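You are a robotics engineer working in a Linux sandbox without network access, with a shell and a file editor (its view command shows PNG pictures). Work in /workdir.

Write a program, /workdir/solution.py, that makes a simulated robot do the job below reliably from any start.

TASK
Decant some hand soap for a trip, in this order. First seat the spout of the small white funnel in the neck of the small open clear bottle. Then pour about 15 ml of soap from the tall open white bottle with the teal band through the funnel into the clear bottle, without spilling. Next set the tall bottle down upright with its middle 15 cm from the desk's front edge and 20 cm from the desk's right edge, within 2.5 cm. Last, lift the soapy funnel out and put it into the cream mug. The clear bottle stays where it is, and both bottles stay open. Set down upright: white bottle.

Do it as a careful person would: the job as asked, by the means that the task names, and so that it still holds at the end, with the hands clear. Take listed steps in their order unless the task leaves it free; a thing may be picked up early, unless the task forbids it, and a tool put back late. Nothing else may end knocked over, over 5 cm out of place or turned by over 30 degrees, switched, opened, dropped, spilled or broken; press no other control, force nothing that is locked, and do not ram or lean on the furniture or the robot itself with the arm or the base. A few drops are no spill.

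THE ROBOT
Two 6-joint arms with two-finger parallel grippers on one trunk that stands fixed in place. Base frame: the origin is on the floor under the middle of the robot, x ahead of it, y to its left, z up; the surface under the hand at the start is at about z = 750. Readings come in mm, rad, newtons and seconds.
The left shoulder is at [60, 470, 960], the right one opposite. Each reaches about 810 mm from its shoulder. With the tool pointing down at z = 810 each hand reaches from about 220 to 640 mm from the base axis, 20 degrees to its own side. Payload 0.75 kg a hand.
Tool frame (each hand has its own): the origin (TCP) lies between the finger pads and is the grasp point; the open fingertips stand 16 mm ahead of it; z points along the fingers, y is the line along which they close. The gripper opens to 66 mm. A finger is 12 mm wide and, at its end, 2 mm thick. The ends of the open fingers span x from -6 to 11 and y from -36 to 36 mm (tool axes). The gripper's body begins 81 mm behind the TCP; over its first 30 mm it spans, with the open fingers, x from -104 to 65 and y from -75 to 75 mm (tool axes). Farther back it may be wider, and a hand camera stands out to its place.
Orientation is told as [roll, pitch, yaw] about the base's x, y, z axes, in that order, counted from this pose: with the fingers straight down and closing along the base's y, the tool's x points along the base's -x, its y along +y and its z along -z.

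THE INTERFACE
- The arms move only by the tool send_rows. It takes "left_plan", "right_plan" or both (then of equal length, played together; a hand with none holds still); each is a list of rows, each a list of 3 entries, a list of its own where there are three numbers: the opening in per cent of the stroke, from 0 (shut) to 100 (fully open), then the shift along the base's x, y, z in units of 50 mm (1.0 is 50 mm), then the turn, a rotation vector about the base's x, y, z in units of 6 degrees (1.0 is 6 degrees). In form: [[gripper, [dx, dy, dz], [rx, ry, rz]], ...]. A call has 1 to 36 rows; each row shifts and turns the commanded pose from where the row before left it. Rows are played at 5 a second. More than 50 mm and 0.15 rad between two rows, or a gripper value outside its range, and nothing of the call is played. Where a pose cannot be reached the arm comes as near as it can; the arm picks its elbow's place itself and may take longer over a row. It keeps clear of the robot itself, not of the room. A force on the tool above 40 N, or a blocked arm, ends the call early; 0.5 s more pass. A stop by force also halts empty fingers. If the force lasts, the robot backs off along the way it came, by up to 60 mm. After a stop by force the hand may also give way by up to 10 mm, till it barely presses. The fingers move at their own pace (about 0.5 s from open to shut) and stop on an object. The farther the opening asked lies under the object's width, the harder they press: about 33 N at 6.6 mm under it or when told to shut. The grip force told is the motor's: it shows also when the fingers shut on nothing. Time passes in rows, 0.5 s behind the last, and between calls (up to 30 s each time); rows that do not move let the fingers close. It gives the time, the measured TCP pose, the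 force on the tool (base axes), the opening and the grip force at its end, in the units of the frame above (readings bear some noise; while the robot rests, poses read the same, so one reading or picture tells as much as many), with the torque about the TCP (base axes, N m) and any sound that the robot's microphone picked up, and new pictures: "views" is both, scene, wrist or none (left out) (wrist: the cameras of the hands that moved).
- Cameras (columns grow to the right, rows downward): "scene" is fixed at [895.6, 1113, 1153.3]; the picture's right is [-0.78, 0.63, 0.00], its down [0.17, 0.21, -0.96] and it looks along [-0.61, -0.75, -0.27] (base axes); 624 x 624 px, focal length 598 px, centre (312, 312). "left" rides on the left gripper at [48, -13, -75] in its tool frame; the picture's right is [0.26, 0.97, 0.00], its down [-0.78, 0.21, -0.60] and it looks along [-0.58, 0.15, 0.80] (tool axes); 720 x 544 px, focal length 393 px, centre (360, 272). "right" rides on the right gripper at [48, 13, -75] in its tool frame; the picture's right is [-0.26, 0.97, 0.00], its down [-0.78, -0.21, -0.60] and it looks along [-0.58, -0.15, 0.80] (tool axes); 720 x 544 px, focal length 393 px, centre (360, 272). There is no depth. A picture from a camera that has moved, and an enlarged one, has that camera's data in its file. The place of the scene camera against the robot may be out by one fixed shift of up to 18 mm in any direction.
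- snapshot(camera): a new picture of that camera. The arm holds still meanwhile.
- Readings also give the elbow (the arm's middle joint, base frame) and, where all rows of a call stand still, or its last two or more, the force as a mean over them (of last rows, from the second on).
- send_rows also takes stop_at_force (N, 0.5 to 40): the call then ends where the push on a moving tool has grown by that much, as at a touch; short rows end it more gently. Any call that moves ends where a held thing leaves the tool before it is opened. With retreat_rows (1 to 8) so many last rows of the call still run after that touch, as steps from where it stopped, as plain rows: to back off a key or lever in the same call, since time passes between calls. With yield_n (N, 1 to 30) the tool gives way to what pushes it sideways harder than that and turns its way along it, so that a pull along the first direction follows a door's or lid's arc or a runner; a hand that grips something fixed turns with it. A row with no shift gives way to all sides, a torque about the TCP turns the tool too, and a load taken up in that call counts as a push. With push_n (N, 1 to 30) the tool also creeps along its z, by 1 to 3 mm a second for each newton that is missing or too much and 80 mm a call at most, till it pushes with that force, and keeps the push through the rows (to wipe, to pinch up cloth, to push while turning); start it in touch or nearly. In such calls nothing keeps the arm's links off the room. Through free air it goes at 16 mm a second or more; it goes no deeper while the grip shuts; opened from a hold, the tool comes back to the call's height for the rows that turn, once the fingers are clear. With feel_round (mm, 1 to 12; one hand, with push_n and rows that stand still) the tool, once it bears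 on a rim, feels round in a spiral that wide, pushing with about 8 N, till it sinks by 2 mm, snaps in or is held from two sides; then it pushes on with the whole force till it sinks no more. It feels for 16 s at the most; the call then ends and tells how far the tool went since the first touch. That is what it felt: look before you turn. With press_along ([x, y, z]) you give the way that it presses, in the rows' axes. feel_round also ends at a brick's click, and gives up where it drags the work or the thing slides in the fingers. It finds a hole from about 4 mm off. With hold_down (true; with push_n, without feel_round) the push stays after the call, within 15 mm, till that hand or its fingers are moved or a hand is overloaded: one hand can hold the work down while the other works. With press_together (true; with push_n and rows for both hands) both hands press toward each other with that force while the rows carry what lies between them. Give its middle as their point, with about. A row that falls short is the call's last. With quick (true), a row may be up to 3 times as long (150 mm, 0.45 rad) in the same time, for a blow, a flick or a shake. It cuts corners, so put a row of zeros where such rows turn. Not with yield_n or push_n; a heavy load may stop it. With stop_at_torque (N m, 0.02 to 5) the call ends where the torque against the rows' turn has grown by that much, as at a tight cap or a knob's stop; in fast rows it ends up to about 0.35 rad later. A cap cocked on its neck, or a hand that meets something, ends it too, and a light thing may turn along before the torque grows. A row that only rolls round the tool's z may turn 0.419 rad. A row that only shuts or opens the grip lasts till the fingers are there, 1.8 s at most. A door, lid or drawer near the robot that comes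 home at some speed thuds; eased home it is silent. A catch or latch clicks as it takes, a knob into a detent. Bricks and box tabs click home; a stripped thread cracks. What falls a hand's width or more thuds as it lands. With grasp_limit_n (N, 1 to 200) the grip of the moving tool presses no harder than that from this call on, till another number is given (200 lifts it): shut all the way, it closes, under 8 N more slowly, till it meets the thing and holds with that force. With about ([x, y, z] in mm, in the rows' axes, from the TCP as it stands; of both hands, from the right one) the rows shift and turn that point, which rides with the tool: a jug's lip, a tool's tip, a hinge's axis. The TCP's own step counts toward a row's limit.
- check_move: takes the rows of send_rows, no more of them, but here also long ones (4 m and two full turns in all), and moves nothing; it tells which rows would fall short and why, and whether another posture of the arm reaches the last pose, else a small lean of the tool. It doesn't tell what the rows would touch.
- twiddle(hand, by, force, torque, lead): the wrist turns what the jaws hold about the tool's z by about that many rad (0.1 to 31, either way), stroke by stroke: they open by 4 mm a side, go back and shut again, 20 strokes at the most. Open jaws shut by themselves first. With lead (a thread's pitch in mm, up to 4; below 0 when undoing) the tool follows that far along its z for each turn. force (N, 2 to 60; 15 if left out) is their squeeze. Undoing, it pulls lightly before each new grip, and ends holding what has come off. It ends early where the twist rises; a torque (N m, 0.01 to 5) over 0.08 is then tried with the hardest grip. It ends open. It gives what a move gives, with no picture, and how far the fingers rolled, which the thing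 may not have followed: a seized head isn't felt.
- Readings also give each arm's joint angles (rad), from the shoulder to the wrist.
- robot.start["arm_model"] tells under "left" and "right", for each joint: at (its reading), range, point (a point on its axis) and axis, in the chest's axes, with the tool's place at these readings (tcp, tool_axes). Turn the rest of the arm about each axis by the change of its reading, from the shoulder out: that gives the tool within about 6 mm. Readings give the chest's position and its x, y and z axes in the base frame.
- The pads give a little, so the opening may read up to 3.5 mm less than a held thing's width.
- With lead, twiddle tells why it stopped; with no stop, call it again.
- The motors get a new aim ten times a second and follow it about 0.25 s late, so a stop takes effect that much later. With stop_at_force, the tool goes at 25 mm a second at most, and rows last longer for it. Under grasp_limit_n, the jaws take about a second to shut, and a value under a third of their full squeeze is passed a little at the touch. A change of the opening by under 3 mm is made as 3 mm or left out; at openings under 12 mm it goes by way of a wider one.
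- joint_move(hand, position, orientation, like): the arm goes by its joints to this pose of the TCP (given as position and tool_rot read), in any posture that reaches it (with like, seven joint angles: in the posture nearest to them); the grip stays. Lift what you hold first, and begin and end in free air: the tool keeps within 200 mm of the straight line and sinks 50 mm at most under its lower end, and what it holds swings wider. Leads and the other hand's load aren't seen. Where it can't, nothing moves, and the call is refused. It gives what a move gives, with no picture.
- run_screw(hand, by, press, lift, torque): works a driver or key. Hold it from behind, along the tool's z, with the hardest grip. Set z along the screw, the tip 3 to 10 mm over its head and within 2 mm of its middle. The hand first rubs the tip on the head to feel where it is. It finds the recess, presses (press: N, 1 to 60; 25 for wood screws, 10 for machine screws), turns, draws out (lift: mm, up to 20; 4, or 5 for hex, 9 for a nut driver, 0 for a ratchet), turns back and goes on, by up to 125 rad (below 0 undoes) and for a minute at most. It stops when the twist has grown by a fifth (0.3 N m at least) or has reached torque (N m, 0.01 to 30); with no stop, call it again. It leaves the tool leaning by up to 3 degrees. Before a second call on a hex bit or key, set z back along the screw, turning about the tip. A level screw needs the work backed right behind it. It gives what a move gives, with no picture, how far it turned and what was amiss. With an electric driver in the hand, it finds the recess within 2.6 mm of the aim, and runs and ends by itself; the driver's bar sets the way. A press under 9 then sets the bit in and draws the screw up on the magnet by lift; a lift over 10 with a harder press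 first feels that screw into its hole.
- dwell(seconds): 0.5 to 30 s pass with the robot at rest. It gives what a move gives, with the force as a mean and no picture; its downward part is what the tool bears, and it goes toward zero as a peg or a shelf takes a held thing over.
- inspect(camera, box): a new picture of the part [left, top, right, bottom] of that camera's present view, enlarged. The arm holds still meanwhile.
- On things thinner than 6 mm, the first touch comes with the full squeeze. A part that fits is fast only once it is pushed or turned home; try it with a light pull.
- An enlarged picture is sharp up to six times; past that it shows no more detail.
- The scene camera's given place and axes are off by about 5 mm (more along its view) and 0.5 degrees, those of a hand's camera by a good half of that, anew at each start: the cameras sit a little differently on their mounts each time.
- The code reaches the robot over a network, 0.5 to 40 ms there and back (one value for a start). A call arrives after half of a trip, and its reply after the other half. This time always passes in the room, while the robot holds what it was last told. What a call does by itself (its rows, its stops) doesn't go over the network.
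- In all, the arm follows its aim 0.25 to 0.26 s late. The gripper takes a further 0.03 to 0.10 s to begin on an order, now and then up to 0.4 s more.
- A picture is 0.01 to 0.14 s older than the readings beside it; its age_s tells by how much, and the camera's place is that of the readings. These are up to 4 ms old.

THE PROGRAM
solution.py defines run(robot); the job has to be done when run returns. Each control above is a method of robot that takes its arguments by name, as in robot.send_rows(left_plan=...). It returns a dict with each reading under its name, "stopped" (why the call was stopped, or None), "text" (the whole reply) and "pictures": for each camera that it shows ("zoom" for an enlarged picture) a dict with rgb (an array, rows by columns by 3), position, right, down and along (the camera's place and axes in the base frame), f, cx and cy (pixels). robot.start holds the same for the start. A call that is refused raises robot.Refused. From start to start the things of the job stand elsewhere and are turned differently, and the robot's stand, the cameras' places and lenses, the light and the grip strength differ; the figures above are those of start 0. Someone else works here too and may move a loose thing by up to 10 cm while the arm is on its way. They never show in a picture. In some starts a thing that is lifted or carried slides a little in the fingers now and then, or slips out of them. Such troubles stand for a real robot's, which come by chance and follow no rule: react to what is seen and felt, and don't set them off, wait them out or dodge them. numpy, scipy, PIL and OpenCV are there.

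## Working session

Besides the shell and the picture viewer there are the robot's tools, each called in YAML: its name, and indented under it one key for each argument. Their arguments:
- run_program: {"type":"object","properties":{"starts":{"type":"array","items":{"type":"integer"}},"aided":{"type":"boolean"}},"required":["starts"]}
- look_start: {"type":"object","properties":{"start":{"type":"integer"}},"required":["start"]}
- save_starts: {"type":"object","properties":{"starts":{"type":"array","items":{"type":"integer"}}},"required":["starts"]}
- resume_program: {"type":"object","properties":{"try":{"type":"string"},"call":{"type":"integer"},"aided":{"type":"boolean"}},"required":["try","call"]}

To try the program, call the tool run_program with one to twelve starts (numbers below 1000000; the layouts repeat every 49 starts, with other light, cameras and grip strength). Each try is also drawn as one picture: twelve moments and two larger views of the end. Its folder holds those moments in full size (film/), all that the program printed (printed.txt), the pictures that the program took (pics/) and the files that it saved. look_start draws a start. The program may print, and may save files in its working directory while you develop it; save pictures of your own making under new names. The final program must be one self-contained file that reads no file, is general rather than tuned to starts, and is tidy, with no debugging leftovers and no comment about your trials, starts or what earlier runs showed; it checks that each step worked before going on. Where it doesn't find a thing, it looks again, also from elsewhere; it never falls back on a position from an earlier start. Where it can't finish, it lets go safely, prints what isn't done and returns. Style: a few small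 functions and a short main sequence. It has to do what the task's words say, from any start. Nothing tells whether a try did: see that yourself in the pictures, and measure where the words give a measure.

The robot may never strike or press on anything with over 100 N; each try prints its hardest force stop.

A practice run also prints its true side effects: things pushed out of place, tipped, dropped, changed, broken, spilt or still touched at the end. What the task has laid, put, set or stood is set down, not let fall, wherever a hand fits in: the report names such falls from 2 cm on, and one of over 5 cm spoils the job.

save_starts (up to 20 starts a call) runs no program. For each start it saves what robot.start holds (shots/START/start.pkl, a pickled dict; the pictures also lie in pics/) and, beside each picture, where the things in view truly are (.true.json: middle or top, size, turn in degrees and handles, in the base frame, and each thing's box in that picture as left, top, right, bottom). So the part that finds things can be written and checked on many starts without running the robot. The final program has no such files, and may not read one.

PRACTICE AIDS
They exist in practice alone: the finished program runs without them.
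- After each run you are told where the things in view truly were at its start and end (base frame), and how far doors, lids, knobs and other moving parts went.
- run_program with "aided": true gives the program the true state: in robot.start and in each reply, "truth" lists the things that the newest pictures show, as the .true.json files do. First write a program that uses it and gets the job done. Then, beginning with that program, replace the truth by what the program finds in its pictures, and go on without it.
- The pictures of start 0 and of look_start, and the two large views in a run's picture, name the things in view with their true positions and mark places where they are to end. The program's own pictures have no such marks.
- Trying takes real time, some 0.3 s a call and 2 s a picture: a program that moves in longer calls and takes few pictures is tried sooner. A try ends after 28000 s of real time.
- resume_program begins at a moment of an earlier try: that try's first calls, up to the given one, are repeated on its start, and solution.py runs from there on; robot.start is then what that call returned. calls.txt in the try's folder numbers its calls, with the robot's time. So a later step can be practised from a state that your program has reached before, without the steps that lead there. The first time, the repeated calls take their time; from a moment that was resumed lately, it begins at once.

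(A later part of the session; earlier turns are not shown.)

```bash
cd /workdir; cat src/d_room.py
```

```text
# ---------------------------------------------------------------- the room

# Tool poses (x, y, z, yaw, lean) of the left arm that overlook the desk; the right arm mirrors them. It waits in the last.
SURVEY = [(300, 90, 1050, -35, -12), (380, 120, 1060, -110, 0), (410, 280, 1070, -70, 8), (330, 270, 1080, 25, -18),
          (400, 430, 1080, -115, -10), (250, 400, 1090, -35, 0)]
BESIDE_STAND = (300, 620, 1080, 112, 0)
YAWS = np.arange(-180.0, 180, 10)
LYING = np.radians(69)  # the tilt of the funnel when it lies on its side
BAND, NECK = 55.0, 171.5  # the heights at which the funnel and the tall bottle are gripped
FIRST_TILT, LAST_TILT = 65, 112  # between these, the tall bottle starts to pour
MOUTH, SEATED = 78.0, 52.0  # the clear bottle's height, and that of the spout's tip when the funnel sits in it


class Room:
    """The arms and the known places of the things; plans ways between them and looks at them."""

    def __init__(self, robot):
        self.robot, self.places, self.origins, self.corner = robot, {}, {}, None
        self.poured, self.tilt, self.stowed = 0.0, FIRST_TILT, False
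        self.left, self.right = self.arms = Arm(robot, 'left'), Arm(robot, 'right')
        self.right.other, self.left.other = self.arms

    def holder(self, shape):
        return next((arm for arm in self.arms if arm.holds is shape), None)

    def clearance(self, arm, balls, skip=()):
        """Least gap between balls and the desk, the stand, the things, the other arm and the desk's crowded back."""
        other = arm.other
        centres, (x, _, z, radius) = balls[..., :3], np.moveaxis(balls, -1, 0)
        back = self.places[CLEAR][0, 3] if CLEAR in self.places else -np.inf
        gaps = [z - DESK, np.maximum(x - STAND_FRONT, z - STAND_TOP), np.maximum(back + 70 - x, z - DESK - 105),
                np.maximum(back + 150 - x, z - DESK - 210)]
        for shape, place in self.places.items():
            if shape not in skip:
                local = carry(np.linalg.inv(place), centres)
                gaps += [np.hypot(np.maximum(length(local[..., :2] - [out, 0]) - r, 0),
                                  np.maximum(np.abs(local[..., 2] - h / 2) - h / 2, 0)) for r, h, out in shape.bulk]
        if other not in skip:
            gaps += [length(centres - ball[:3]) - ball[3] - 10 for q in (other.q, *other.claim) for ball in other.balls(q)]
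        return (np.min(gaps, 0) - radius).min(-1)

    def margin(self, arm, paths, skip=()):
        """How much room paths of tool poses (..., steps, 4, 4) leave, to things and to the arm's limits."""
        q = arm.joints(paths)
        steady = np.minimum(27 * q[..., 2] - 7, 75 * q[..., 4] - 5)  # a stretched elbow or a straight wrist moves coarsely
        comfort = np.minimum(20 + 100 * arm.ease(q), steady)
        room = np.minimum(self.clearance(arm, arm.balls(q, arm.holds not in skip), skip), comfort).min(-1)
        return np.where(np.all(np.abs(np.diff(q, axis=-2)) < 0.8, (-1, -2)), room, -99)

    def travel(self, arm, goal, skip=()):
        """Go to a tool pose by the shortest of many ways that leaves room."""
        end = arm.joints(goal)
        if arm.ease(end) < -0.15:
            raise Trouble(f'the {arm.hand} arm does not reach')
        rng = np.random.default_rng(0)
        detours = (rng.normal(size=(160, 2, 6)) * [0.3, 0.25, 0.3, 0, 0, 0] + [0, -0.4, 0.15, 0, 0, 0]) * np.linspace(0, 1.3, 160)[:, None, None]
        vias = arm.q + rng.uniform([0, 0.7], [0.3, 1], (160, 2))[..., None] * (end - arm.q) + detours
        vias = vias[(arm.ease(vias).min(1) > 0) | (np.arange(160) == 0)]
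        ways = np.stack(np.broadcast_arrays(arm.q, vias[:, 0], vias[:, 1], end), 1)
        q = np.linspace(ways[:, :-1], ways[:, 1:], 14, axis=2)
        gaps, spans = self.clearance(arm, arm.balls(q), skip), length(np.diff(ways, axis=1)[..., :3])
        best = np.argmin(np.sum(spans * (1 + np.mean(np.maximum(35 - gaps, 0) ** 2, -1) / 10), 1))
        if gaps[best].min() < min(gaps[best, 0, 0], gaps[best, -1, -1], 10) - 5:
            raise Trouble(f'the {arm.hand} arm has no free way')
        arm.glide(ways[best])

    def ferry(self, arm, goal, skip=()):
        """Go to a tool pose in straight lines, across at the lowest height that leaves room."""
        for lift in range(0, 161, 20):
            way = [arm.pose, raised(arm.pose, lift), raised(goal, lift), goal]
            gap = min(self.margin(arm, np.array(way[::3])[:, None], skip).min() - 3, 12)
            if self.margin(arm, np.vstack([between(a, b, 10) for a, b in zip(way, way[1:])]), skip) > gap:
                for frame in way[1:] if lift else [goal]:
                    arm.move(frame, 14)
                return
        raise Trouble(f'the {arm.hand} arm has no free way')

    def park(self, arm, shift=0, post=SURVEY[-1]):
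        x, y, z, yaw, lean = post
        self.travel(arm, pose([x + shift, y * arm.side, z], tool((yaw + shift / 2) * arm.side, lean)))

    def viewpoint(self, arm, target, distance, elevation, cost=lambda yaw: 0, spare=()):
        """Take a camera to where it has a free sight of a point, out of the way of tool poses that the other arm will take."""
        yaw, rise, span, off = combinations(YAWS, elevation + np.array([-13, -5, 0, 6, 14]), distance * 1.2 ** np.arange(6), (19, 34))
        axes = tool(yaw, 90 - rise - off)
        sight = np.einsum('nij,nj->ni', axes @ arm.mount[:3, :3], spin(X, np.radians(36.5 - off))[..., 2])
        frames = pose(target - span[:, None] * sight - axes @ arm.mount[:3, 3], axes)
        line = target - sight[:, None] * np.linspace(50, span - 30, 20, axis=1)[..., None]
        arm.other.claim = [arm.other.joints(frame) for frame in spare]
        free = self.clearance(arm, np.concatenate([line, np.zeros_like(line[..., :1])], -1), [CLEAR, FUNNEL])
        room, arm.other.claim = self.margin(arm, frames[:, None]), ()
        worth = np.minimum(np.minimum(room, free + 5), 30) - 60 * (free < 3) - (rise - elevation) ** 2 / 10 - 25 * span / distance
        possible = (room > 8) & (free > -12)
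        best = np.argmax(np.where(possible, worth - cost(yaw), -np.inf))
        if not possible[best]:
            raise Trouble(f'the {arm.hand} camera has no place to look from')
        note('viewpoint', arm.hand, yaw[best], rise[best], span[best], off[best], room[best], free[best])
        self.travel(arm, frames[best])
        arm.settle()
        return yaw[best]

    def look(self, arm, points=None, spread=0):
        """A new picture of a hand camera, enlarged round some points if given."""
        if points is None:
            reply = self.robot.snapshot(camera=arm.hand)
        else:
            whole = View(self.robot.start['pictures'][arm.hand], arm)
            pixels, size = whole.project(points), np.array(whole.free.shape[::-1])
            border = 10 + 2 * spread * whole.f / length(points - whole.eye).min()
            box = np.r_[np.clip(pixels.min(0) - border, 0, size - 100), np.clip(pixels.max(0) + border, 100, size)]
            reply = self.robot.inspect(camera=arm.hand, box=box.astype(int).tolist())
        picture = reply['pictures'][arm.hand if points is None else 'zoom']
        arm.locate(picture_pose(picture) @ np.linalg.inv(arm.told_mount))
        return View(picture, arm)

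    def place_of(self, shape):
        holder = self.holder(shape)
        return holder.pose @ holder.held if holder else self.places[shape]

    def see(self, arm, shape, spread, lean=0.01, least=0.3):
        """Correct the place of a thing, held or not, with an arm's camera."""
        guess, holder = self.place_of(shape), self.holder(shape)
        view, top = self.look(arm, skin(shape, guess), spread), carry(guess, UP * shape.profile[-1][1])
        for *centre, radius in holder.balls(holder.q, False) if holder is arm.other else ():
            if length(centre - view.eye) < length(top - view.eye) - 15:
                view.hide(centre + radius * heading(np.arange(0, 360, 30)) @ view.camera[:3, :3].T)
        place, score = locate([view], shape, guess, spread, lean)
        note('see', arm.hand, shape.name, place, score)
        if score < least:
            raise Trouble(f'the {shape.name} is not where it was')
        if holder:
            holder.held = np.linalg.inv(holder.pose) @ place
        else:
            self.places[shape] = place
        return place


def resting_places(room, shape):
    """Batches of poses in which a thing may be, the usual ones first."""
    x, y = combinations(range(180, 660, 4), range(-380, 540, 4))
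    standing = pose(np.c_[x, y, np.full_like(x, DESK)])
    yield np.concatenate([standing, raised(standing, SEATED)]) if shape is FUNNEL and CLEAR in room.places else standing
    if shape is FUNNEL:
        x, y, yaw = combinations(range(180, 660, 6), range(-380, 540, 6), range(0, 360, 15))
        lying = pose(np.c_[x, y, np.full_like(x, DESK + 24)], spin(UP, np.radians(yaw)) @ spin(Y, LYING)) @ pose(-54 * UP)
        yield np.concatenate([lying, pose(lying[::24, :3, 3] * [1, 1, 0] + (DESK + 58) * UP, DOWN)])


def confirm(room, shape, place):
    """Whether a thing is at a place, by an enlarged look from above."""
    arm = min((arm for arm in room.arms if not arm.holds), key=lambda arm: length(arm.shoulder - place[:3, 3]))
    room.places[shape], middle, found = place, UP * shape.profile[-1][1] / 2, False
    with suppress(Trouble):
        room.viewpoint(arm, carry(place, middle), 330, 55)
        seen = room.see(arm, shape, 6, 0.01 if tilt_of(place) < 1 else 0.1, least=0.36)
        found = length(carry(seen, middle) - carry(place, middle)) < 18
    room.park(arm)
    if not found:
        del room.places[shape]
    return found


def find(room, views, shape):
    """Search views for a thing and note its place; look again at doubtful ones. A funnel in the air marks the clear bottle."""
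    if shape is CLEAR and FUNNEL in room.places and room.places[FUNNEL][2, 3] > DESK + 30 and tilt_of(room.places[FUNNEL]) < 14:
        room.places[CLEAR] = pose(np.r_[room.places[FUNNEL][:2, 3], DESK])
        return True
    found = []
    for places in resting_places(room, shape):
        found = sorted([*found, *search(views, shape, places, count=3)], key=lambda pair: -pair[1])
        note('search', shape.name, *found[0], found[1][1])
        if found[0][1] > 0.28:
            room.places[shape] = found[0][0]
            return True
    if shape is FUNNEL and room.poured and look_into_mug(room):
        return False
    return any(confirm(room, shape, place) for place, score in found[:4] if score > 0.08)


def find_corner(room, views, shift):
    """Note the desk's front right corner. The robot's stand may hide the front edge there, so it is first taken beside it."""
    room.park(room.left, shift, BESIDE_STAND)
    front, sharp = desk_edge([room.look(room.left)], 0, np.arange(60, 340, 2.0), np.arange(660, 860, 2.0))
    room.park(room.left)
    right, sharp_too = desk_edge(views, 1, np.arange(-600, -200, 2.0), front + np.arange(60, 240, 2.0))
    near = [view for view in views if view.arm is room.right]
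    nearer, shows = desk_edge(near, 0, front + np.arange(-16, 17, 2.0), right + np.arange(20, 400, 2.0))
    note('corner', front, right, sharp, sharp_too, nearer, shows)
    if min(sharp, sharp_too) > 0.3:
        room.corner = np.array([nearer if shows > 0.3 and nearer > STAND_FRONT else front, right, DESK])


def overlook(room, shift):
    """Views of the desk from all posts of the free hands."""
    for arm in room.arms[::-1]:
        room.park(arm)
    for arm, post in itertools.product([arm for arm in room.arms if not arm.holds], SURVEY):
        room.park(arm, shift, post)
        yield room.look(arm)


def survey(room):
    """Look over the desk, from further places till all things are found. The first time, calibrate the arms."""
    views, missing = [], [shape for shape in (TALL, MUG, FUNNEL, CLEAR) if not room.holder(shape)]
    for shift in (0, 40, -35):
        views += overlook(room, shift)
        if not room.left.offset.any():
            note('calibration', calibrate(room.arms, views), *[np.degrees(arm.offset) for arm in room.arms])
        if room.corner is None:
            find_corner(room, views, shift)
        while missing and find(room, views, missing[0]):
            shape = missing.pop(0)
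            for view in views if shape in (TALL, MUG) else ():
                view.hide(skin(shape, room.places[shape]))
            if shape is MUG:
                room.places[MUG] = turn_to_handle(views, room.places[MUG])
        if room.corner is not None and (room.stowed or not missing):
            return
    raise Trouble('cannot find the ' + (missing[0].name if missing else "desk's corner"))


def look_into_mug(room):
    """Whether the funnel is in the mug: the floor of an empty mug shows no sharp marks."""
    room.park(room.right)
    room.viewpoint(room.left, carry(room.places[MUG], 60 * UP), 200, 82, lambda yaw: abs(yaw + 90) / 30)
    mug = room.see(room.left, MUG, 5)
    view = room.look(room.left, skin(MUG, mug))
    floor = np.multiply.outer(np.sqrt(np.linspace(0, 1, 60)), 24 * heading(np.arange(0, 360, 2))) + 8 * UP
    light = np.log(view.light.mean(-1) + 5)
    marks = sample(np.abs(gaussian_filter(light, 2) - gaussian_filter(light, 6)), view.project(carry(mug, floor)))
    note('mug floor', np.percentile(marks, 99))
    room.stowed = np.percentile(marks, 99) > 0.12
    return room.stowed
```

```bash
cd /workdir; cat src/e_steps.py
```

```text
# ---------------------------------------------------------------- handling

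def grips(height, yaw, lean, ahead):
    """Tool poses in a thing's frame that put the middle of the fingers, so far ahead of the TCP, on its axis."""
    return pose(height * UP, tool(yaw, lean)) @ pose([-3.5, 0, -ahead])


def comings(frames):
    """For tool poses at a thing, the paths that come in along the fingers and leave upward."""
    return np.stack([raised(backed(frames, 70), 15), backed(frames, 70), backed(frames, 35), frames, raised(frames, 55)], -3)


def grasp(room, arm, shape, grip, width, squeeze):
    """Steer the open hand to a grip on a thing, looking again at each stage, and close it."""
    room.travel(arm, comings(room.places[shape] @ grip)[0])
    standing, level = tilt_of(room.places[shape]) < 3, (room.places[shape] @ grip)[2, 3]
    for distance, spread in ((70, 8), (40, 5), (18, 4), (0, 3), (0, 2)):
        place = room.see(arm, shape, spread, 0.01 if standing else spread / 80)
        if abs((place @ grip)[2, 3] - level) > 16:
            raise Trouble(f'the {shape.name} is not where it was')
        arm.move(backed(place @ grip, distance), 10, within=4 if distance else 1.2)
    held = np.linalg.inv(arm.pose) @ place
    arm.set_opening(0, squeeze)
    note('shut', arm.opening, held)
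    if abs(arm.opening - width) > 4:
        raise Trouble(f'the fingers missed the {shape.name}')
    arm.holds, arm.held, arm.width = shape, held, arm.opening
    if place[2, 3] < DESK + 20:
        room.origins[shape] = place[:3, 3]
    del room.places[shape]


def release(room, arm, away, wide=True):
    """Let go of what an arm holds and go to a pose clear of it."""
    room.places[arm.holds], arm.holds = arm.pose @ arm.held, None
    arm.set_opening(arm.opening + 6)
    if wide:
        arm.set_opening(OPEN)
    arm.move(away, 10)
    arm.set_opening(OPEN)


def upright(room, arm, point, turns, skip=()):
    """Of some turns (degrees from the arm's own heading), the roomiest tool pose that stands the held thing on a point."""
    yaws = np.radians(turns + bearing(point - arm.shoulder) - yaw_of(np.linalg.inv(arm.held)))
    frames = pose(point, spin(UP, yaws)) @ np.linalg.inv(arm.held)
    return frames[np.argmax(np.minimum(room.margin(arm, comings(frames), [arm.holds, *skip]), 25) - np.abs(turns) / 30)]


def stand(room, arm, point):
    """Stand what an arm holds on the desk."""
    turns = np.arange(-90, -29, 5) if arm.holds is TALL else YAWS
    room.ferry(arm, raised(upright(room, arm, np.r_[point[:2], DESK], turns), 28))
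    with suppress(Trouble):
        room.see(arm, arm.holds, 4, 0.05)
    arm.move(levelled(arm.pose @ arm.held, np.r_[point[:2], DESK + 20]) @ np.linalg.inv(arm.held), 8, within=3)
    arm.move(raised(arm.pose, -27), 3)
    release(room, arm, raised(backed(arm.pose, 70), 10))


def pick_funnel(room, target, leans, tilt, lean_wanted, ahead):
    """Take the funnel with the arm and grip that leave most room, here and over a target thing: there the tool may
    lean by so many degrees, and the funnel tilt by so many."""
    yaw, lean = np.meshgrid(YAWS, np.arange(-80.0, 91, 5))
    choices, options, seated = grips(BAND, yaw, lean, ahead), [], is_seated(room)
    for arm in room.arms:
        skip = [FUNNEL, arm.other]
        here = room.margin(arm, comings(room.places[FUNNEL] @ choices), skip + [CLEAR] * seated)
        there = room.margin(arm, comings(raised(room.places[target], SEATED) @ choices), skip + [target])
        there = maximum_filter1d(np.where(np.abs(lean) <= leans, there, -99).max(1), 2 * tilt // 5 + 1, mode='nearest')
        space = np.minimum(np.minimum(here, there[:, None]), 25)
        worth = 9 * np.log(np.maximum(space + 2, 0.01)) + here / 10 - 0.08 * np.abs(lean - lean_wanted) - 3 * (lean < 10) + arm.side
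        options.append((worth.max(), space.flat[worth.argmax()], worth.argmax(), arm.side, arm))
    _, space, best, _, arm = max(options)
    note('funnel grip', arm.hand, yaw.flat[best], lean.flat[best], space)
    if space < 0:
        raise Trouble('the funnel is out of reach')
    room.park(arm.other)
    grasp(room, arm, FUNNEL, choices.reshape(-1, 4, 4)[best], 51, 12)
    lifted = raised(arm.pose, 40)
    if seated:
        arm.settle()
        room.viewpoint(arm.other, carry(room.places[CLEAR], 40 * UP), 230, 28, spare=[lifted])
        draw_out(room, arm)
        room.park(arm.other)
    arm.move(lifted, 5)
    room.see(arm, FUNNEL, 3, 0.04)
    return arm


def draw_out(room, arm):
    """Lift the held funnel out of the neck as the other camera watches. If the bottle comes along, go down and start anew."""
    seat, start, foot = arm.pose, room.place_of(FUNNEL)[:3, 3], room.see(arm.other, CLEAR, 6)
    for _ in range(30):
        tip = room.place_of(FUNNEL)[:3, 3]
        arm.nudge(tip, np.r_[0.65 * (start - tip)[:2], 7])
        view = room.look(arm.other, skin(CLEAR, foot), 10)
        now, before = (carry(place, 40 * UP) - view.eye for place in (locate([view], CLEAR, foot, 4, 0.05)[0], foot))
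        note('draw', tip - start, now - before, (unit(now) * length(before) - before)[2])
        if (unit(now) * length(before) - before)[2] > 3:
            arm.move(seat, 2)
        elif arm.pose[2, 3] > seat[2, 3] + 34:
            return
    arm.move(seat, 2)
    release(room, arm, backed(arm.pose, 60))
    raise Trouble('the clear bottle clings to the funnel')


def is_seated(room):
    if FUNNEL not in room.places:
        return False
    miss = carry(np.linalg.inv(room.places[CLEAR]), room.places[FUNNEL][:3, 3]) - SEATED * UP
    return bool(length(miss[:2]) < 14 and abs(miss[2]) < 11 and tilt_of(room.places[FUNNEL]) < 14)


# ---------------------------------------------------------------- step 1: the funnel into the neck

def sight_neck(room, arm):
    """The clear bottle's mouth, from two views of the other arm that the funnel's tip ties together."""
    other, views, errors, yaws = arm.other, [], [], []

    def cost(yaw):
        if not yaws:
            return (yaw / 10) ** 2 + 25 * np.exp(-((yaw - yaw_of(arm.pose)) / 30) ** 2)
        return abs(yaw - yaws[0] - 90 * arm.side) / 6 + 100 * np.cos(np.radians(yaw - yaws[0])) ** 4
    for _ in range(2):
        yaws.append(room.viewpoint(other, carry(room.places[CLEAR], MOUTH * UP), 210, 33, cost))
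        views.append(room.look(other, skin(CLEAR, room.places[CLEAR]), 7))
        room.see(other, FUNNEL, 7, 0.02)
        errors.append(arm.pose[:3, :3] @ arm.held[:3, 3])
    views[0].place(errors[1] - errors[0])
    place = locate(views, CLEAR, room.places[CLEAR], 7, 0.012)[0]
    place, score = best_of(fit(views, CLEAR, place @ pose(axes=spin(UP, turn)), 3, 0.012) for turn in range(6))
    note('neck', place, score, errors[1] - errors[0])
    if score < 0.3:
        raise Trouble('the clear bottle is not where it was')
    room.places[CLEAR] = place
    return carry(place, MOUTH * UP)


def track_tip(room, arm):
    """The tip of the held funnel: across the other camera's view as it is seen, along that view as the joints tell."""
    guess, seen = room.place_of(FUNNEL)[:3, 3], room.see(arm.other, FUNNEL, 2.5)
    sight = unit(guess - (arm.other.pose @ arm.other.mount)[:3, 3])
    arm.held = np.linalg.inv(arm.pose) @ pose(sight * np.clip((guess - seen[:3, 3]) @ sight, -1.5, 1.5)) @ seen
    return room.place_of(FUNNEL)[:3, 3]


def lower_spout(room, arm, mouth):
    """Steer the spout over the mouth and dip it in; where it lands on the rim, lift it and try again."""
    tip, dip, out = room.place_of(FUNNEL)[:3, 3], 0, mouth - arm.shoulder
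    drift = out[:2] * out[2] / length(out[:2]) ** 2  # of a dip, for each mm
    for step in itertools.count():
        height = tip[2] - mouth[2]
        aside = (tip - mouth)[:2] + drift * np.clip(height + 1, 0, 5)
        note('miss', aside, height, dip)
        if height < -17 or (step > 24 and height > -2.5):
            return height < -17
        if height < -2.5:
            arm.nudge(tip, np.r_[-0.65 * aside, -min(height + 21, 7)])
            dip = 0
        elif dip or (height < 5.5 and length(aside) < 0.9):
            dip = -dip or height + 7
            arm.dip(tip, dip)
            dip = max(dip, 0)
        else:
            arm.nudge(tip, np.r_[-0.65 * aside, 0 if 1.5 < height < 4.5 else -min(height - 4, 7)])
        last, tip = tip, track_tip(room, arm)
        if height < -2.5 and last[2] - tip[2] < 1:
            return False


def seat_funnel(room):
    if is_seated(room):
        return
    arm = room.holder(FUNNEL) or pick_funnel(room, CLEAR, 90, 0, 45, 9)
    seat = carry(room.places[CLEAR], SEATED * UP)
    room.travel(arm, raised(upright(room, arm, seat, YAWS, [CLEAR, arm.other]), 66))
    for _ in range(3):
        arm.move(levelled(room.see(arm, FUNNEL, 4, 0.08), seat + 44 * UP) @ np.linalg.inv(arm.held), 6, within=3)
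        arm.settle()
        if lower_spout(room, arm, sight_neck(room, arm)):
            break
        draw_out(room, arm)
    else:
        raise Trouble('the spout does not go into the neck')
    release(room, arm, backed(arm.pose, 60))
    check_seat(room, arm.other)


def check_seat(room, arm):
    room.see(arm, CLEAR, 4)
    room.see(arm, FUNNEL, 4, 0.04)
    if not is_seated(room):
        raise Trouble('the funnel does not sit in the neck')


# ---------------------------------------------------------------- step 2: pouring

DOSE = 15.0  # ml
FLOOR, RISE = 1.7, 1.84  # the clear bottle's inner floor, and the height of a millilitre in it


def pick_tall(room):
    """Take the tall bottle by its neck, from the side."""
    arm, yaw = room.right, np.arange(-60.0, 71, 5)
    choices = grips(NECK, yaw, 85, 8)
    space = np.minimum(room.margin(arm, comings(room.places[TALL] @ choices), [TALL]), 25)
    best = np.argmax(space - np.abs(yaw - 10) / 10)
    note('tall grip', yaw[best], space[best])
    if space[best] < 3:
        raise Trouble('the tall bottle is out of reach')
    grasp(room, arm, TALL, choices[best], 27, 200)
    arm.move(raised(arm.pose, 30), 5)
    room.see(arm, TALL, 3, 0.04)
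    return arm


def rolled(frame, degrees):
    return frame @ pose(axes=spin(-UP, np.radians(degrees)))


def lip_of(arm):
    """The point of the held tall bottle that it pours over, in its own frame."""
    return 13.5 * unit(arm.held[1, :3] * [1, 1, 0]) + 180 * UP


def tipped(room, arm, yaw, tilts):
    """Tool poses that tip the held tall bottle toward a heading (degrees); at the end only the wrist rolls."""
    lip, tilts = lip_of(arm), np.asarray(tilts, float)
    facing = pose(axes=spin(-UP, np.radians(bearing(lip)))) @ pose(-lip)
    level = pose(carry(room.places[FUNNEL], 58 * UP) + 38 * UP - 3 * heading(yaw), spin(UP, np.radians(yaw)) @ spin(Y, np.pi / 2))
    away = np.multiply.outer(np.maximum(60 - tilts, 0), 0.9 * UP - 1.3 * heading(yaw))
    return pose(away) @ rolled(level @ facing @ np.linalg.inv(arm.held), tilts - 90)


def soap_level(view, earlier, place, amount):
    """Millilitres in the clear bottle: how far up its far wall is tinted since an earlier view of a known amount."""
    heights, away = np.arange(FLOOR + amount * RISE, 55, 0.25), -carry(np.linalg.inv(place), view.eye)
    arc = 11 * heading(bearing(away) + np.r_[-60:-14:5, 15:61:5])
    now, then = (sample(v.light, v.project(carry(place, arc + heights[:, None, None] * UP))) + 12 for v in (view, earlier))
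    tint = np.median(np.log(now / then) @ [-0.5, 1, -0.5], 1)
    return amount + np.argmax(np.r_[0, np.cumsum(np.minimum(tint, 0.12) - 0.04)]) * 0.25 / RISE


def check_grip(room, arm):
    """The neck of the tall bottle has to sit deep in the fingers."""
    room.see(arm, TALL, 4, 0.05)
    note('grip', carry(arm.held, NECK * UP))
    if carry(arm.held, NECK * UP)[0] > 8:
        raise Trouble('the tall bottle has slid in the fingers')


def aim_lip(room, arm, wanted):
    """Bring the lip of the tall bottle to where a tool pose should have it, as the left camera sees it."""
    for _ in range(6):
        view = room.look(room.left, skin(FUNNEL, raised(room.places[FUNNEL], 60)), 10)
        place, score = locate([view], TALL, room.place_of(TALL), 6, 0.03)
        shift = carry(wanted @ arm.held, lip_of(arm)) - carry(place, lip_of(arm))
        note('lip', carry(place, lip_of(arm)) - carry(room.places[FUNNEL], 58 * UP), shift, tilt_of(place), score)
        if score < 0.25:
            break
        if length(shift) < 4:
            return
        arm.move(pose(shift) @ arm.pose, 3)
        arm.settle()
    raise Trouble('the lip of the tall bottle does not get over the funnel')


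def trickle(room, arm):
    """Dip the tall bottle again and again, farther or less far by what came, till the clear bottle holds the dose."""
    bottle, start, step = skin(CLEAR, room.places[CLEAR]), room.poured, 0
    earlier = room.look(room.left, bottle)
    while room.poured < DOSE - 1:
        if room.tilt > LAST_TILT:
            raise Trouble('no more soap comes')
        check_grip(room, arm)
        arm.trace(rolled(arm.pose, step + np.array([3, 6, 6, 6, 6, 3, 0])), rest=29 if room.poured else 10)
        room.tilt, view = room.tilt + step, room.look(room.left, bottle)
        came = max(soap_level(view, earlier, room.places[CLEAR], start) - room.poured, 0)
        note('dip', room.tilt, tilt_of(arm.pose @ arm.held), came, room.poured + came)
        if room.poured + came < start + 0.4:
            earlier, step = view, 1.5
        else:
            room.poured += came
            step = min(0.9 * (np.sqrt(np.clip(DOSE - room.poured, 0, 4)) - np.sqrt(came)), 0.7) + 0.06 * came


def prepare_pour(room, arm):
    """Choose the heading to pour toward and take the left camera to where it sees the funnel and the clear bottle."""
    yaws, tilts = np.arange(60.0, 141, 5), range(0, 111, 22)
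    space = np.array([room.margin(arm, tipped(room, arm, yaw, tilts), [FUNNEL, room.left]) for yaw in yaws])
    yaw = yaws[np.argmax(np.minimum(space, 12) - np.abs(yaws - 100) / 10)]
    note('plan pour', yaw, space.max())
    if space.max() < 0:
        raise Trouble('no room to pour')
    spare = tipped(room, arm, yaw, tilts)
    room.viewpoint(room.left, carry(room.places[CLEAR], 90 * UP), 230, 33, lambda facing: abs(facing + 65) / 3, spare)
    check_seat(room, room.left)
    return yaw


def pour(room):
    if room.poured >= DOSE - 1:
        return
    seat_funnel(room)
    room.park(room.left)
    arm = pick_tall(room)
    yaw = prepare_pour(room, arm)
    room.ferry(arm, tipped(room, arm, yaw, 0))
    check_grip(room, arm)
    room.tilt = max(room.tilt - 5, FIRST_TILT)
    try:
        arm.trace(pose(12 * (UP - heading(yaw))) @ tipped(room, arm, yaw, np.linspace(5, room.tilt, 16)))
        arm.settle()
        check_seat(room, room.left)
        aim_lip(room, arm, tipped(room, arm, yaw, room.tilt))
        trickle(room, arm)
    finally:
        if arm.holds:
            back = tipped(room, arm, yaw, np.r_[tilt_of(arm.pose @ arm.held):0:-6, 0])
            arm.trace(pose(arm.pose[:3, 3] - back[0, :3, 3]) @ back)


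# ---------------------------------------------------------------- steps 3 and 4: putting away

def set_down(room):
    arm, goal = room.right, room.corner + [150, 200, 0]
    room.park(room.left)
    if not arm.holds and length(room.places[TALL][:2, 3] - goal[:2]) > 11:
        pick_tall(room)
    if arm.holds:
        stand(room, arm, goal)
        if length(room.see(arm, TALL, 5, 0.02)[:2, 3] - goal[:2]) > 9:
            raise Trouble('the tall bottle stands off its place')
        arm.move(raised(arm.pose, 60))


def over_mug(room, arm, yaw, lean):
    """Tool poses that hold the middle of the funnel's band at the middle of the mug's rim."""
    return pose(carry(room.places[MUG], 95 * UP), tool(yaw, lean)) @ pose(-carry(arm.held, BAND * UP))


def stow_funnel(room):
    if room.stowed:
        return
    arm = room.holder(FUNNEL) or pick_funnel(room, MUG, 50, 20, 10, 11)
    yaw, lean = combinations(YAWS, range(-50, 51, 5))
    frames = over_mug(room, arm, yaw, lean)
    tilt = tilt_of(frames @ arm.held)
    space = np.minimum(room.margin(arm, np.stack([raised(frames, 80), frames], 1), [MUG, arm.other]), 20)
    best = np.argmax(space - 0.3 * np.abs(lean) - 0.2 * tilt - 3 * np.maximum(tilt - 22, 0) - 5 * length(frames[:, :3, 1] - arm.pose[:3, 1]))
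    note('plan mug', yaw[best], lean[best], tilt[best], space[best])
    room.travel(arm, raised(frames[best], 80))
    room.viewpoint(arm.other, carry(room.places[MUG], 95 * UP), 250, 40, spare=[frames[best]])
    for height, spread in ((70, 8), (35, 4), (-6 + abs(lean[best]) / 6, 3)):
        room.see(arm.other, MUG, spread)
        room.see(arm.other, FUNNEL, spread)
        arm.move(raised(over_mug(room, arm, yaw[best], lean[best]), height), 6, within=1.5)
    release(room, arm, raised(arm.pose, 70), wide=False)
    if not look_into_mug(room):
        raise Trouble('the funnel is not in the mug')
```

```bash
cd /workdir; cat src/f_main.py; cat src/c_vision.py
```

```text
# ---------------------------------------------------------------- the job

def get_clear(room):
    """Stand the tall bottle back if it is held, and lift the hands off the things."""
    for arm in room.arms:
        if arm.holds is TALL:
            stand(room, arm, room.origins[TALL])
        if not arm.holds:
            arm.set_opening(OPEN)
        if arm.pose[2, 3] < DESK + 220:
            with suppress(Trouble):
                arm.move(raised(arm.pose, 50), 10)


def persist(room, step):
    """Do a step; after trouble, start it again from a new look. Tell whether it got done."""
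    for attempt in range(8):
        try:
            if attempt or not room.places:
                get_clear(room)
                survey(room)
            step(room)
            note('DONE', step.__name__)
            return True
        except (Trouble, ValueError, room.robot.Refused) as trouble:
            print(f'{step.__name__}: {trouble}')
            note('TROUBLE', step.__name__, trouble)
    return False


def withdraw(room):
    """Put down what the hands still hold and take them away."""
    for arm in room.arms:
        with suppress(Trouble, ValueError, room.robot.Refused):
            if arm.holds:
                stand(room, arm, room.origins[arm.holds])
            room.park(arm)


def run(robot):
    room, steps = Room(robot), [seat_funnel, pour, set_down, stow_funnel]
    while steps and persist(room, steps[0]):
        steps.pop(0)
    withdraw(room)
    print('not done: ' + ', '.join(step.__name__ for step in steps) if steps else f'done, {room.poured:.0f} ml poured')

# ---------------------------------------------------------------- seeing

# A round thing, all as (radius, height): its profile, its open rims, and cylinders (with their x) and balls that cover it.
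# Of a clear wall both faces show: walls tells how far inside the profile.
Shape = namedtuple('Shape', 'name profile rims bulk balls walls', defaults=((), (0,)))
FUNNEL = Shape('funnel', ((4.8, 0), (5.4, 25.3), (25.5, 51.5), (25.5, 58)), ((25.5, 58), (24.7, 58)), ((26, 58, 0),), ((6, 6), (26, 52)))
CLEAR = Shape('clear bottle', ((12.8, 0.5), (14.55, 3), (14.55, 55.3), (9, 66.2), (9, 78)),
              tuple((9.3, z, 2.65) for z in (70.55, 71.45, 73.2, 74.1)), ((15, 78, 0),), walls=(0, 0.55))
TALL = Shape('tall bottle', ((33, 0), (35, 3), (35, 129), (34.2, 134), (32.3, 138.5), (14, 164.8), (14, 180)),
             ((14, 180), (13, 180)), ((35, 150, 0), (14, 180, 0)), ((40, 28), (38, 62), (38, 95), (37, 128), (15, 170)))
MUG = Shape('mug', ((36, 0), (39, 4), (39, 95)), ((39, 95), (35, 95)), ((39, 95, 0), (10, 86, 50), (12, 84, 66)))
HANDLE = [(46, 0, 81), (52, 0, 81), (58, 0, 79), (65, 0, 74), (70, 0, 66), (72, 0, 56), (69, 0, 44), (62, 0, 31), (52, 0, 21)]


class View:
    """A picture of a hand camera; free marks the part that the fingers do not hide."""

    def __init__(self, picture, arm):
        self.arm, self.q, self.opening = arm, arm.q - arm.offset, arm.opening
        self.f, self.centre = picture['f'], np.array([picture['cx'], picture['cy']]) - 0.5
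        self.light = cv2.GaussianBlur(picture['rgb'].astype(np.float32), (0, 0), 0.7)
        self.place()

    def place(self, shift=(0, 0, 0)):
        """Take the camera's pose from the arm's present calibration."""
        self.tool = pose(shift) @ self.arm.links(self.q + self.arm.offset)[2]
        self.camera = self.tool @ self.arm.mount
        self.eye, self.free = self.camera[:3, 3], np.ones(self.light.shape[:2], np.float32)
        for finger in both_fingers(finger_edges([-1, 75]).reshape(-1, 3), self.opening).reshape(2, -1, 3):
            self.hide(carry(self.tool, finger))

    def hide(self, points):
        """Mark what lies behind a convex body as hidden."""
        if np.min((points - self.eye) @ self.camera[:3, 2]) > 2:
            cv2.fillConvexPoly(self.free, cv2.convexHull(self.project(points).astype(np.int32)), 0.0)

    def project(self, points):
        seen = (points - self.eye) @ self.camera[:3, :3]
        return self.centre + self.f * seen[..., :2] / np.maximum(seen[..., 2:], 1.0)

    def rays(self, pixels):
        """Directions to pixels, in the camera's frame."""
        return unit(np.c_[(pixels - self.centre) / self.f, np.ones(len(pixels))])


def finger_edges(back):
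    """The four long edges of a finger so far behind its tip, with y counted from the tip's inner face."""
    tip = np.array([(9.0, 1.1, 16), (9.0, 0, 16), (-0.9, 0, 16), (-0.9, 1.1, 16)])
    return tip + np.multiply.outer(back, [(0.2, 0.44, -1), (0.2, 0.09, -1), (-0.34, 0.09, -1), (-0.34, 0.44, -1)])


def sample(image, pixels):
    """Values of an image at any array of pixels; zero outside."""
    flat = np.resize(pixels.astype(np.float32), (pixels.size // 2000 + 1, 1000, 2))
    values = cv2.remap(image, flat, None, cv2.INTER_LINEAR).reshape((-1,) + image.shape[2:])
    return values[:pixels.size // 2].reshape(pixels.shape[:-1] + image.shape[2:])


def skin(shape, place):
    """Points all round a shape."""
    return carry(place, np.vstack([(r + 1) * heading(np.arange(0, 360, 15)) + z * UP for r, z in shape.profile]))


def picture_pose(picture):
    return pose(picture['position'], Rotation.from_matrix(np.transpose([picture[k] for k in ('right', 'down', 'along')])).as_matrix())


def outline(shape, eye, step):
    """Points and tangents of the edges of a shape that show from an eye, in the shape's frame."""
    def circle(r, z, pitch=0):
        turn = np.linspace(0, 1, max(12, int(2 * np.pi * r / step)), endpoint=False)
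        return r * heading(360 * turn) + np.outer(z + pitch * turn, UP), heading(360 * turn + 90)
    above = eye[2] > shape.profile[-1][1]
    parts = [circle(r, z) for r, z in shape.profile[:-1 if above else None]]
    for (r0, z0), (r1, z1) in zip(shape.profile, shape.profile[1:]):
        cosine = (r0 + (r0 - r1) / (z1 - z0) * (z0 - eye[2])) / (length(eye[:2]) + 1e-6)
        for side in (-1, 1) if abs(cosine) < 1 else ():
            out = heading(bearing(eye) + side * np.degrees(np.arccos(cosine)))
            edge = (r1 - r0) * out + (z1 - z0) * UP
            n = int(length(edge) / step) + 1
            parts.append((r0 * out + z0 * UP + np.outer((np.arange(n) + 0.5) / n, edge), np.tile(unit(edge), (n, 1))))
    points, tangents = map(np.vstack, zip(*parts))
    reach = np.geomspace(0.6, 200, 30)
    line = points[:, None] + unit(eye - points)[:, None] * np.r_[-reach, reach][:, None]
    radii, heights = np.transpose(shape.profile)
    shows = np.all(length(line[..., :2]) > np.interp(line[..., 2], heights, radii, left=0, right=0) - 0.15, 1)
    faces = [((points - wall * unit(points * [1, 1, 0]))[shows], tangents[shows]) for wall in shape.walls]
    return map(np.vstack, zip(*faces, *(circle(*rim) for rim in shape.rims if above)))


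def edge_scan(view, shape, place, reach):
    """Edge strength along the normals of an outline in half pixels, and how the outline moves with the place."""
    height = shape.profile[-1][1]
    scale = view.f / length(view.eye - carry(place, UP * height / 2))
    local, tangents = outline(shape, carry(np.linalg.inv(place), view.eye), max(height / 60, 3 / scale))
    pixels = view.project(carry(place, local))
    along = unit(view.project(carry(place, local + 0.1 * tangents)) - pixels + 1e-9)
    normal = along[:, ::-1] * [1, -1]
    shift = np.stack([np.sum((view.project(carry(place, local + e)) - pixels) * normal, 1) * 20 for e in np.eye(3) / 10], 1)
    tilt = np.cross(local - height * UP, shift)[:, :2]
    half = int(reach * scale) + 8
    scan = pixels[:, None] + normal[:, None] * np.arange(-half, half + 0.1, 0.5)[:, None]
    light = np.mean([sample(view.light, scan + along[:, None] * s) for s in range(-2, 3)], 0)
    slope = np.sqrt(np.mean(np.gradient(light, 0.5, axis=1) ** 2, -1))
    seen = minimum_filter1d(sample(view.free, scan), 9) > 0.99
    edge = slope ** 2 / (slope ** 2 + 4) * (slope / (maximum_filter1d(slope, 7) + 1e-6)) ** 2
    parts = np.where(seen, edge - 0.7 * uniform_filter1d(edge, 25), 0.1), slope * seen, np.c_[shift, tilt]
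    return [part[seen.mean(1) > 0.3] for part in parts]


def best_step(scans, sigma, share, done):
    """The change of place that lays the outlines on most edges, by a shrinking random search."""
    rng, moves = np.random.default_rng(0), np.vstack([scan[2] for scan in scans])
    tries = rng.normal(size=(2500, 5)) * sigma * share
    for blur in np.geomspace(max(share * np.sqrt(np.mean((moves * sigma) ** 2) / 20), 1.5), 1.0, 6):
        score = -0.5 * np.sum(((tries + done) / sigma) ** 2, 1) / blur
        for edge, _, move in scans:
            columns = np.clip(tries @ move.T + edge.shape[1] / 2, 0, edge.shape[1] - 1).astype(int)
            score += gaussian_filter1d(edge, blur)[np.arange(len(edge)), columns].sum(1)
        elite = tries[np.argsort(-score)[:60]]
        cover = np.linalg.inv(moves.T @ moves / len(moves) / blur ** 2 + np.diag(4 / (share * sigma) ** 2))
        tries = np.vstack([elite, np.repeat(elite, 25, 0) + rng.normal(size=(1500, 5)) @ np.linalg.cholesky(cover).T])
    return elite[0]


def last_step(scans, sigma, done):
    """The change of place that brings the outlines nearest to the edges beside them, by least squares."""
    slope = np.vstack([s[:, s.shape[1] // 2 - 4:s.shape[1] // 2 + 5] for _, s, _ in scans])
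    moves, peak = np.vstack([scan[2] for scan in scans]), 1 + np.argmax(slope[:, 1:-1], 1)
    a, b, c = (slope[np.arange(len(peak)), peak + i] for i in (-1, 0, 1))
    miss = peak - 4 + np.clip((c - a) / (2 * (2 * b - a - c) + 1e-6), -0.5, 0.5)
    trust, step = (b >= np.maximum(a, c)) * (a * c > 0) * b ** 2 / (b ** 2 + 4) / 4, np.zeros(5)
    for _ in range(3):
        weighted = moves.T * trust / (1 + ((miss - moves @ step) / 1.5) ** 2)
        step = np.linalg.solve(weighted @ moves + np.diag(sigma ** -2), weighted @ miss - done / sigma ** 2)
    return step


def fit(views, shape, place, spread, lean=0.02):
    """The place of a shape near a guess (spread in mm, lean in rad), and how well its edges show there (0 to 1)."""
    sigma, done = np.r_[np.broadcast_to(spread, 3), lean, lean] + 1e-6, np.zeros(5)
    top = pose(UP * shape.profile[-1][1])
    for share in (1.0, 0.6, 0.25, 0, 0):
        scans = [edge_scan(view, shape, place, 2.5 * share * sigma[:3].max()) for view in views]
        if sum(len(scan[0]) for scan in scans) < 10:
            return place, 0.0
        step = best_step(scans, sigma, share, done) if share else last_step(scans, sigma, done)
        done, place = done + step, place @ top @ pose(step[:3], spin(np.r_[step[3:], 0])) @ np.linalg.inv(top)
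    seen = np.concatenate([slope[:, 16] > 0 for _, slope, _ in scans])
    edges = np.concatenate([edge[:, 15:18].max(1) for edge, _, _ in scans])
    return place, edges[seen].sum() / max(seen.sum(), 70)


def edge_directions(view, blur):
    """Edge strength with its direction as a doubled angle, so that edges add up whichever side is the bright one."""
    slope = (cv2.Sobel(view.light, cv2.CV_32F, 1, 0) + 1j * cv2.Sobel(view.light, cv2.CV_32F, 0, 1)) / 8
    square = np.mean(slope ** 2, -1) * cv2.erode(view.free, np.ones((7, 7)))
    square /= gaussian_filter(np.abs(square), 2.5) + 1.5
    return gaussian_filter(square, blur) - 0.6 * gaussian_filter(square, 3 * blur)


def agreement(view, shape, places, grid):
    """For many places at once: how well the outline of a shape lies along edges, and how much of it is in view."""
    middle = UP * shape.profile[-1][1] / 2
    eyes = np.einsum('nji,nj->ni', places[:, :3, :3], view.eye - places[:, :3, 3]) - middle
    facing = places @ pose(axes=spin(UP, np.radians(bearing(eyes))))
    kinds = np.rint(12 * np.arccos(unit(eyes)[:, 2])) + 100 * np.rint(3 * np.log(length(eyes)))
    shown = sample(view.free, view.project(carry(places, middle))) > 0
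    field = edge_directions(view, max(1.2, 0.45 * grid * view.f / np.median(length(eyes))))
    field, result = np.dstack([field.real, field.imag, view.free]).astype(np.float32), np.zeros((2, len(places)))
    for kind in np.unique(kinds[shown]):
        which = np.flatnonzero(shown & (kinds == kind))
        eye = np.mean([length(eyes[which, :2]), 0 * which, eyes[which, 2]], 1) + middle
        points, tangents = outline(shape, eye, middle[2] / 5)
        pixels = view.project(carry(facing[which], points))
        way = (unit(view.project(carry(facing[which], points + 0.1 * tangents)) - pixels + 1e-9) @ [1, 1j]) ** 2
        real, imaginary, free = np.moveaxis(sample(field, pixels), -1, 0)
        edges = -real * way.real - imaginary * way.imag
        straight = np.abs(np.mean(edges * way, -1)) * (shape is FUNNEL)  # seen edge-on, its rim fits any straight edge
        result[:, which] = edges.mean(-1) - straight, free.mean(-1)
    return result


def search(views, shape, places, grid=4, count=1):
    """The best of many places for a shape over all views, far from each other, each with how well it shows there."""
    total, weight = sum(agreement(view, shape, places, grid) for view in views)
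    score, middles = total / (weight + 0.3 * np.sqrt(len(views))), carry(places, UP * shape.profile[-1][1] / 2)
    for _ in range(count):
        best = np.argmax(score)
        yield places[best], score[best]
        score[length(middles - middles[best]) < 40] = 0


def best_of(found):
    return max(found, key=lambda pair: pair[1])


def locate(views, shape, guess, spread, lean):
    """Fit a shape near a guess; if its edges show poorly there, search farther round."""
    near, steps = fit(views, shape, guess, spread, lean), np.linspace(-1, 1, 21) * (2 * spread + 10)
    if near[1] > 0.42:
        return near
    far = search(views, shape, pose(np.transpose(combinations(steps, steps, steps))) @ guess, steps[11])
    return best_of([near, fit(views, shape, next(far)[0], 3, 2 * lean), fit(views, shape, guess, 2 * spread, 3 * lean)])


def turn_to_handle(views, place):
    """Turn the mug's place so that its x axis points along the handle, which shows as two edges side by side."""
    turned, score = place @ pose(axes=spin(UP, np.radians(np.arange(0, 360, 3)))), 0
    for view in views:
        line, field = view.project(carry(turned, HANDLE)), edge_directions(view, 1.5)
        across = unit(np.gradient(line, axis=1) + 1e-9)[..., ::-1] * [1, -1]
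        sides = line + np.multiply.outer([(5, -5), (7.5, -7.5)], across * view.f / length(view.eye - carry(place, 60 * UP)))
        edges = np.real((sample(field.real, sides) - 1j * sample(field.imag, sides)) * (across @ [1, 1j]) ** 2)
        score += edges.max(0).sum((0, 2))
    return turned[np.argmax(gaussian_filter1d(score, 1, mode='wrap'))]


def desk_edge(views, axis, across, along):
    """Where the bright top of the desk begins, going along the x or y axis (0 or 1), and how sharply (0 to 1)."""
    grid = np.multiply.outer(across, (X, Y)[axis])[:, None] + np.multiply.outer(along, (Y, X)[axis]) + DESK * UP
    steps, weight = 0, 0.3
    for view in views:
        free = cv2.erode(sample(view.free, view.project(grid)), np.ones((5, 5)))
        light = gaussian_filter(np.log(sample(view.light.min(-1), view.project(grid)) + 10), 1)
        steps, weight = steps + free * np.tanh(6 * np.gradient(light, axis=0)), weight + free
    score = gaussian_filter1d(np.mean(steps / weight, 1), 1)
    return across[np.argmax(score)], score.max()


# ---------------------------------------------------------------- calibration

def camera_shift(views):
    """How far a camera sits off its nominal mount, from the outline of the dark fingers in front of it."""
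    bright = np.max([view.light.max(-1) / np.percentile(view.light.max(-1), 90) for view in views], 0)
    dark, view = (bright < 0.45).astype(np.uint8), views[0]
    depth = cv2.distanceTransform(dark, cv2.DIST_L2, 5) - cv2.distanceTransform(1 - dark, cv2.DIST_L2, 5)
    edges, tip = finger_edges(np.linspace(2, 30, 10)), finger_edges(0)
    points = both_fingers(np.vstack([edges[:, 0], edges[:, 2], np.linspace(tip[1], tip[2], 10)[1:-1]]), view.opening)

    def misfit(shift):
        pixels = view.project(carry(view.tool, points - shift))
        return np.r_[map_coordinates(depth, pixels.T[::-1], order=1, mode='nearest'), shift / 3]
    starts = np.transpose(combinations(*[np.arange(-9, 10, 3)] * 3))
    return least_squares(misfit, min(starts, key=lambda shift: np.abs(misfit(shift)).sum()), loss='soft_l1').x


def matches(views):
    """Features that two views share: the numbers of the views and the rays to them in each camera's frame."""
    sift, features, rows = cv2.SIFT_create(1500, contrastThreshold=0.02), [], []
    for view in views:
        grey = cv2.normalize(view.light.mean(-1), None, 0, 255, cv2.NORM_MINMAX, cv2.CV_8U)
        points, words = sift.detectAndCompute(grey, cv2.erode(view.free, np.ones((25, 25))).astype(np.uint8))
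        features.append((view.rays(np.reshape([p.pt for p in points], (-1, 2)) - 0.25), words))
    for (i, (a, words)), (j, (b, others)) in itertools.combinations(enumerate(features), 2):
        if min(len(a), len(b)) > 10:
            pairs = cv2.BFMatcher().knnMatch(words, others, k=2)
            rows += [(i, j, a[m.queryIdx], b[m.trainIdx]) for m, second in pairs if m.distance < 0.7 * second.distance][:80]
    if len(rows) < 100:
        raise Trouble('the cameras show too little')
    return map(np.array, zip(*rows))


def calibrate(arms, views):
    """Find the joint offsets and camera mounts with which all views agree and the desk has its known height."""
    first, second, a, b = matches(views)
    mounts = {arm: pose(camera_shift([view for view in views if view.arm is arm])) @ arm.mount for arm in arms}
    usual = np.array([0.03, 0.012, 0.015, 0.06, 0.035, 0.05, 0.004, 0.004, 0.004])
    drift = 800 * (arms[0].links(FOLDED + np.diag(usual)[:, :6] / 1000)[2] - arms[0].links(FOLDED)[2])[:, :3, 3]
    prior = np.kron(np.eye(len(arms)), np.eye(9) + drift @ drift.T)

    def settings(x):
        return {arm: (p[:6], mounts[arm] @ pose(axes=spin(p[6:]))) for arm, p in zip(arms, x.reshape(-1, 9) * usual)}

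    def misfit(x):
        chosen = settings(x)
        cameras = np.array([view.arm.links(view.q + chosen[view.arm][0])[2] @ chosen[view.arm][1] for view in views])
        u, v = (np.einsum('nij,nj->ni', cameras[k, :3, :3], rays) for k, rays in ((first, a), (second, b)))
        base, across = cameras[second, :3, 3] - cameras[first, :3, 3], np.cross(u, v)
        apart = np.sum(base * across, 1) / np.hypot(length(np.cross(base, u)), length(np.cross(base, v)))
        height = cameras[first, 2, 3] + u[:, 2] * np.sum(np.cross(base, v) * across, 1) / length(across) ** 2
        return np.r_[apart * views[0].f, (height - DESK) * length(across)]
    x = np.zeros(9 * len(arms))
    for tolerance in np.geomspace(40, 2, 20):
        miss = misfit(x)
        weight = 0.5 / tolerance / (1 + (miss / tolerance) ** 2)
        slopes = np.array([(misfit(x + e / 1000) - miss) * 1000 * weight for e in np.eye(len(x))])
        x -= np.linalg.solve(slopes @ slopes.T + prior, slopes @ (miss * weight) + prior @ x)
    for arm, setting in settings(x).items():
        arm.calibrate(*setting)
    for view in views:
        view.place()
    return np.median(np.abs(misfit(x)[:len(a)]))
```

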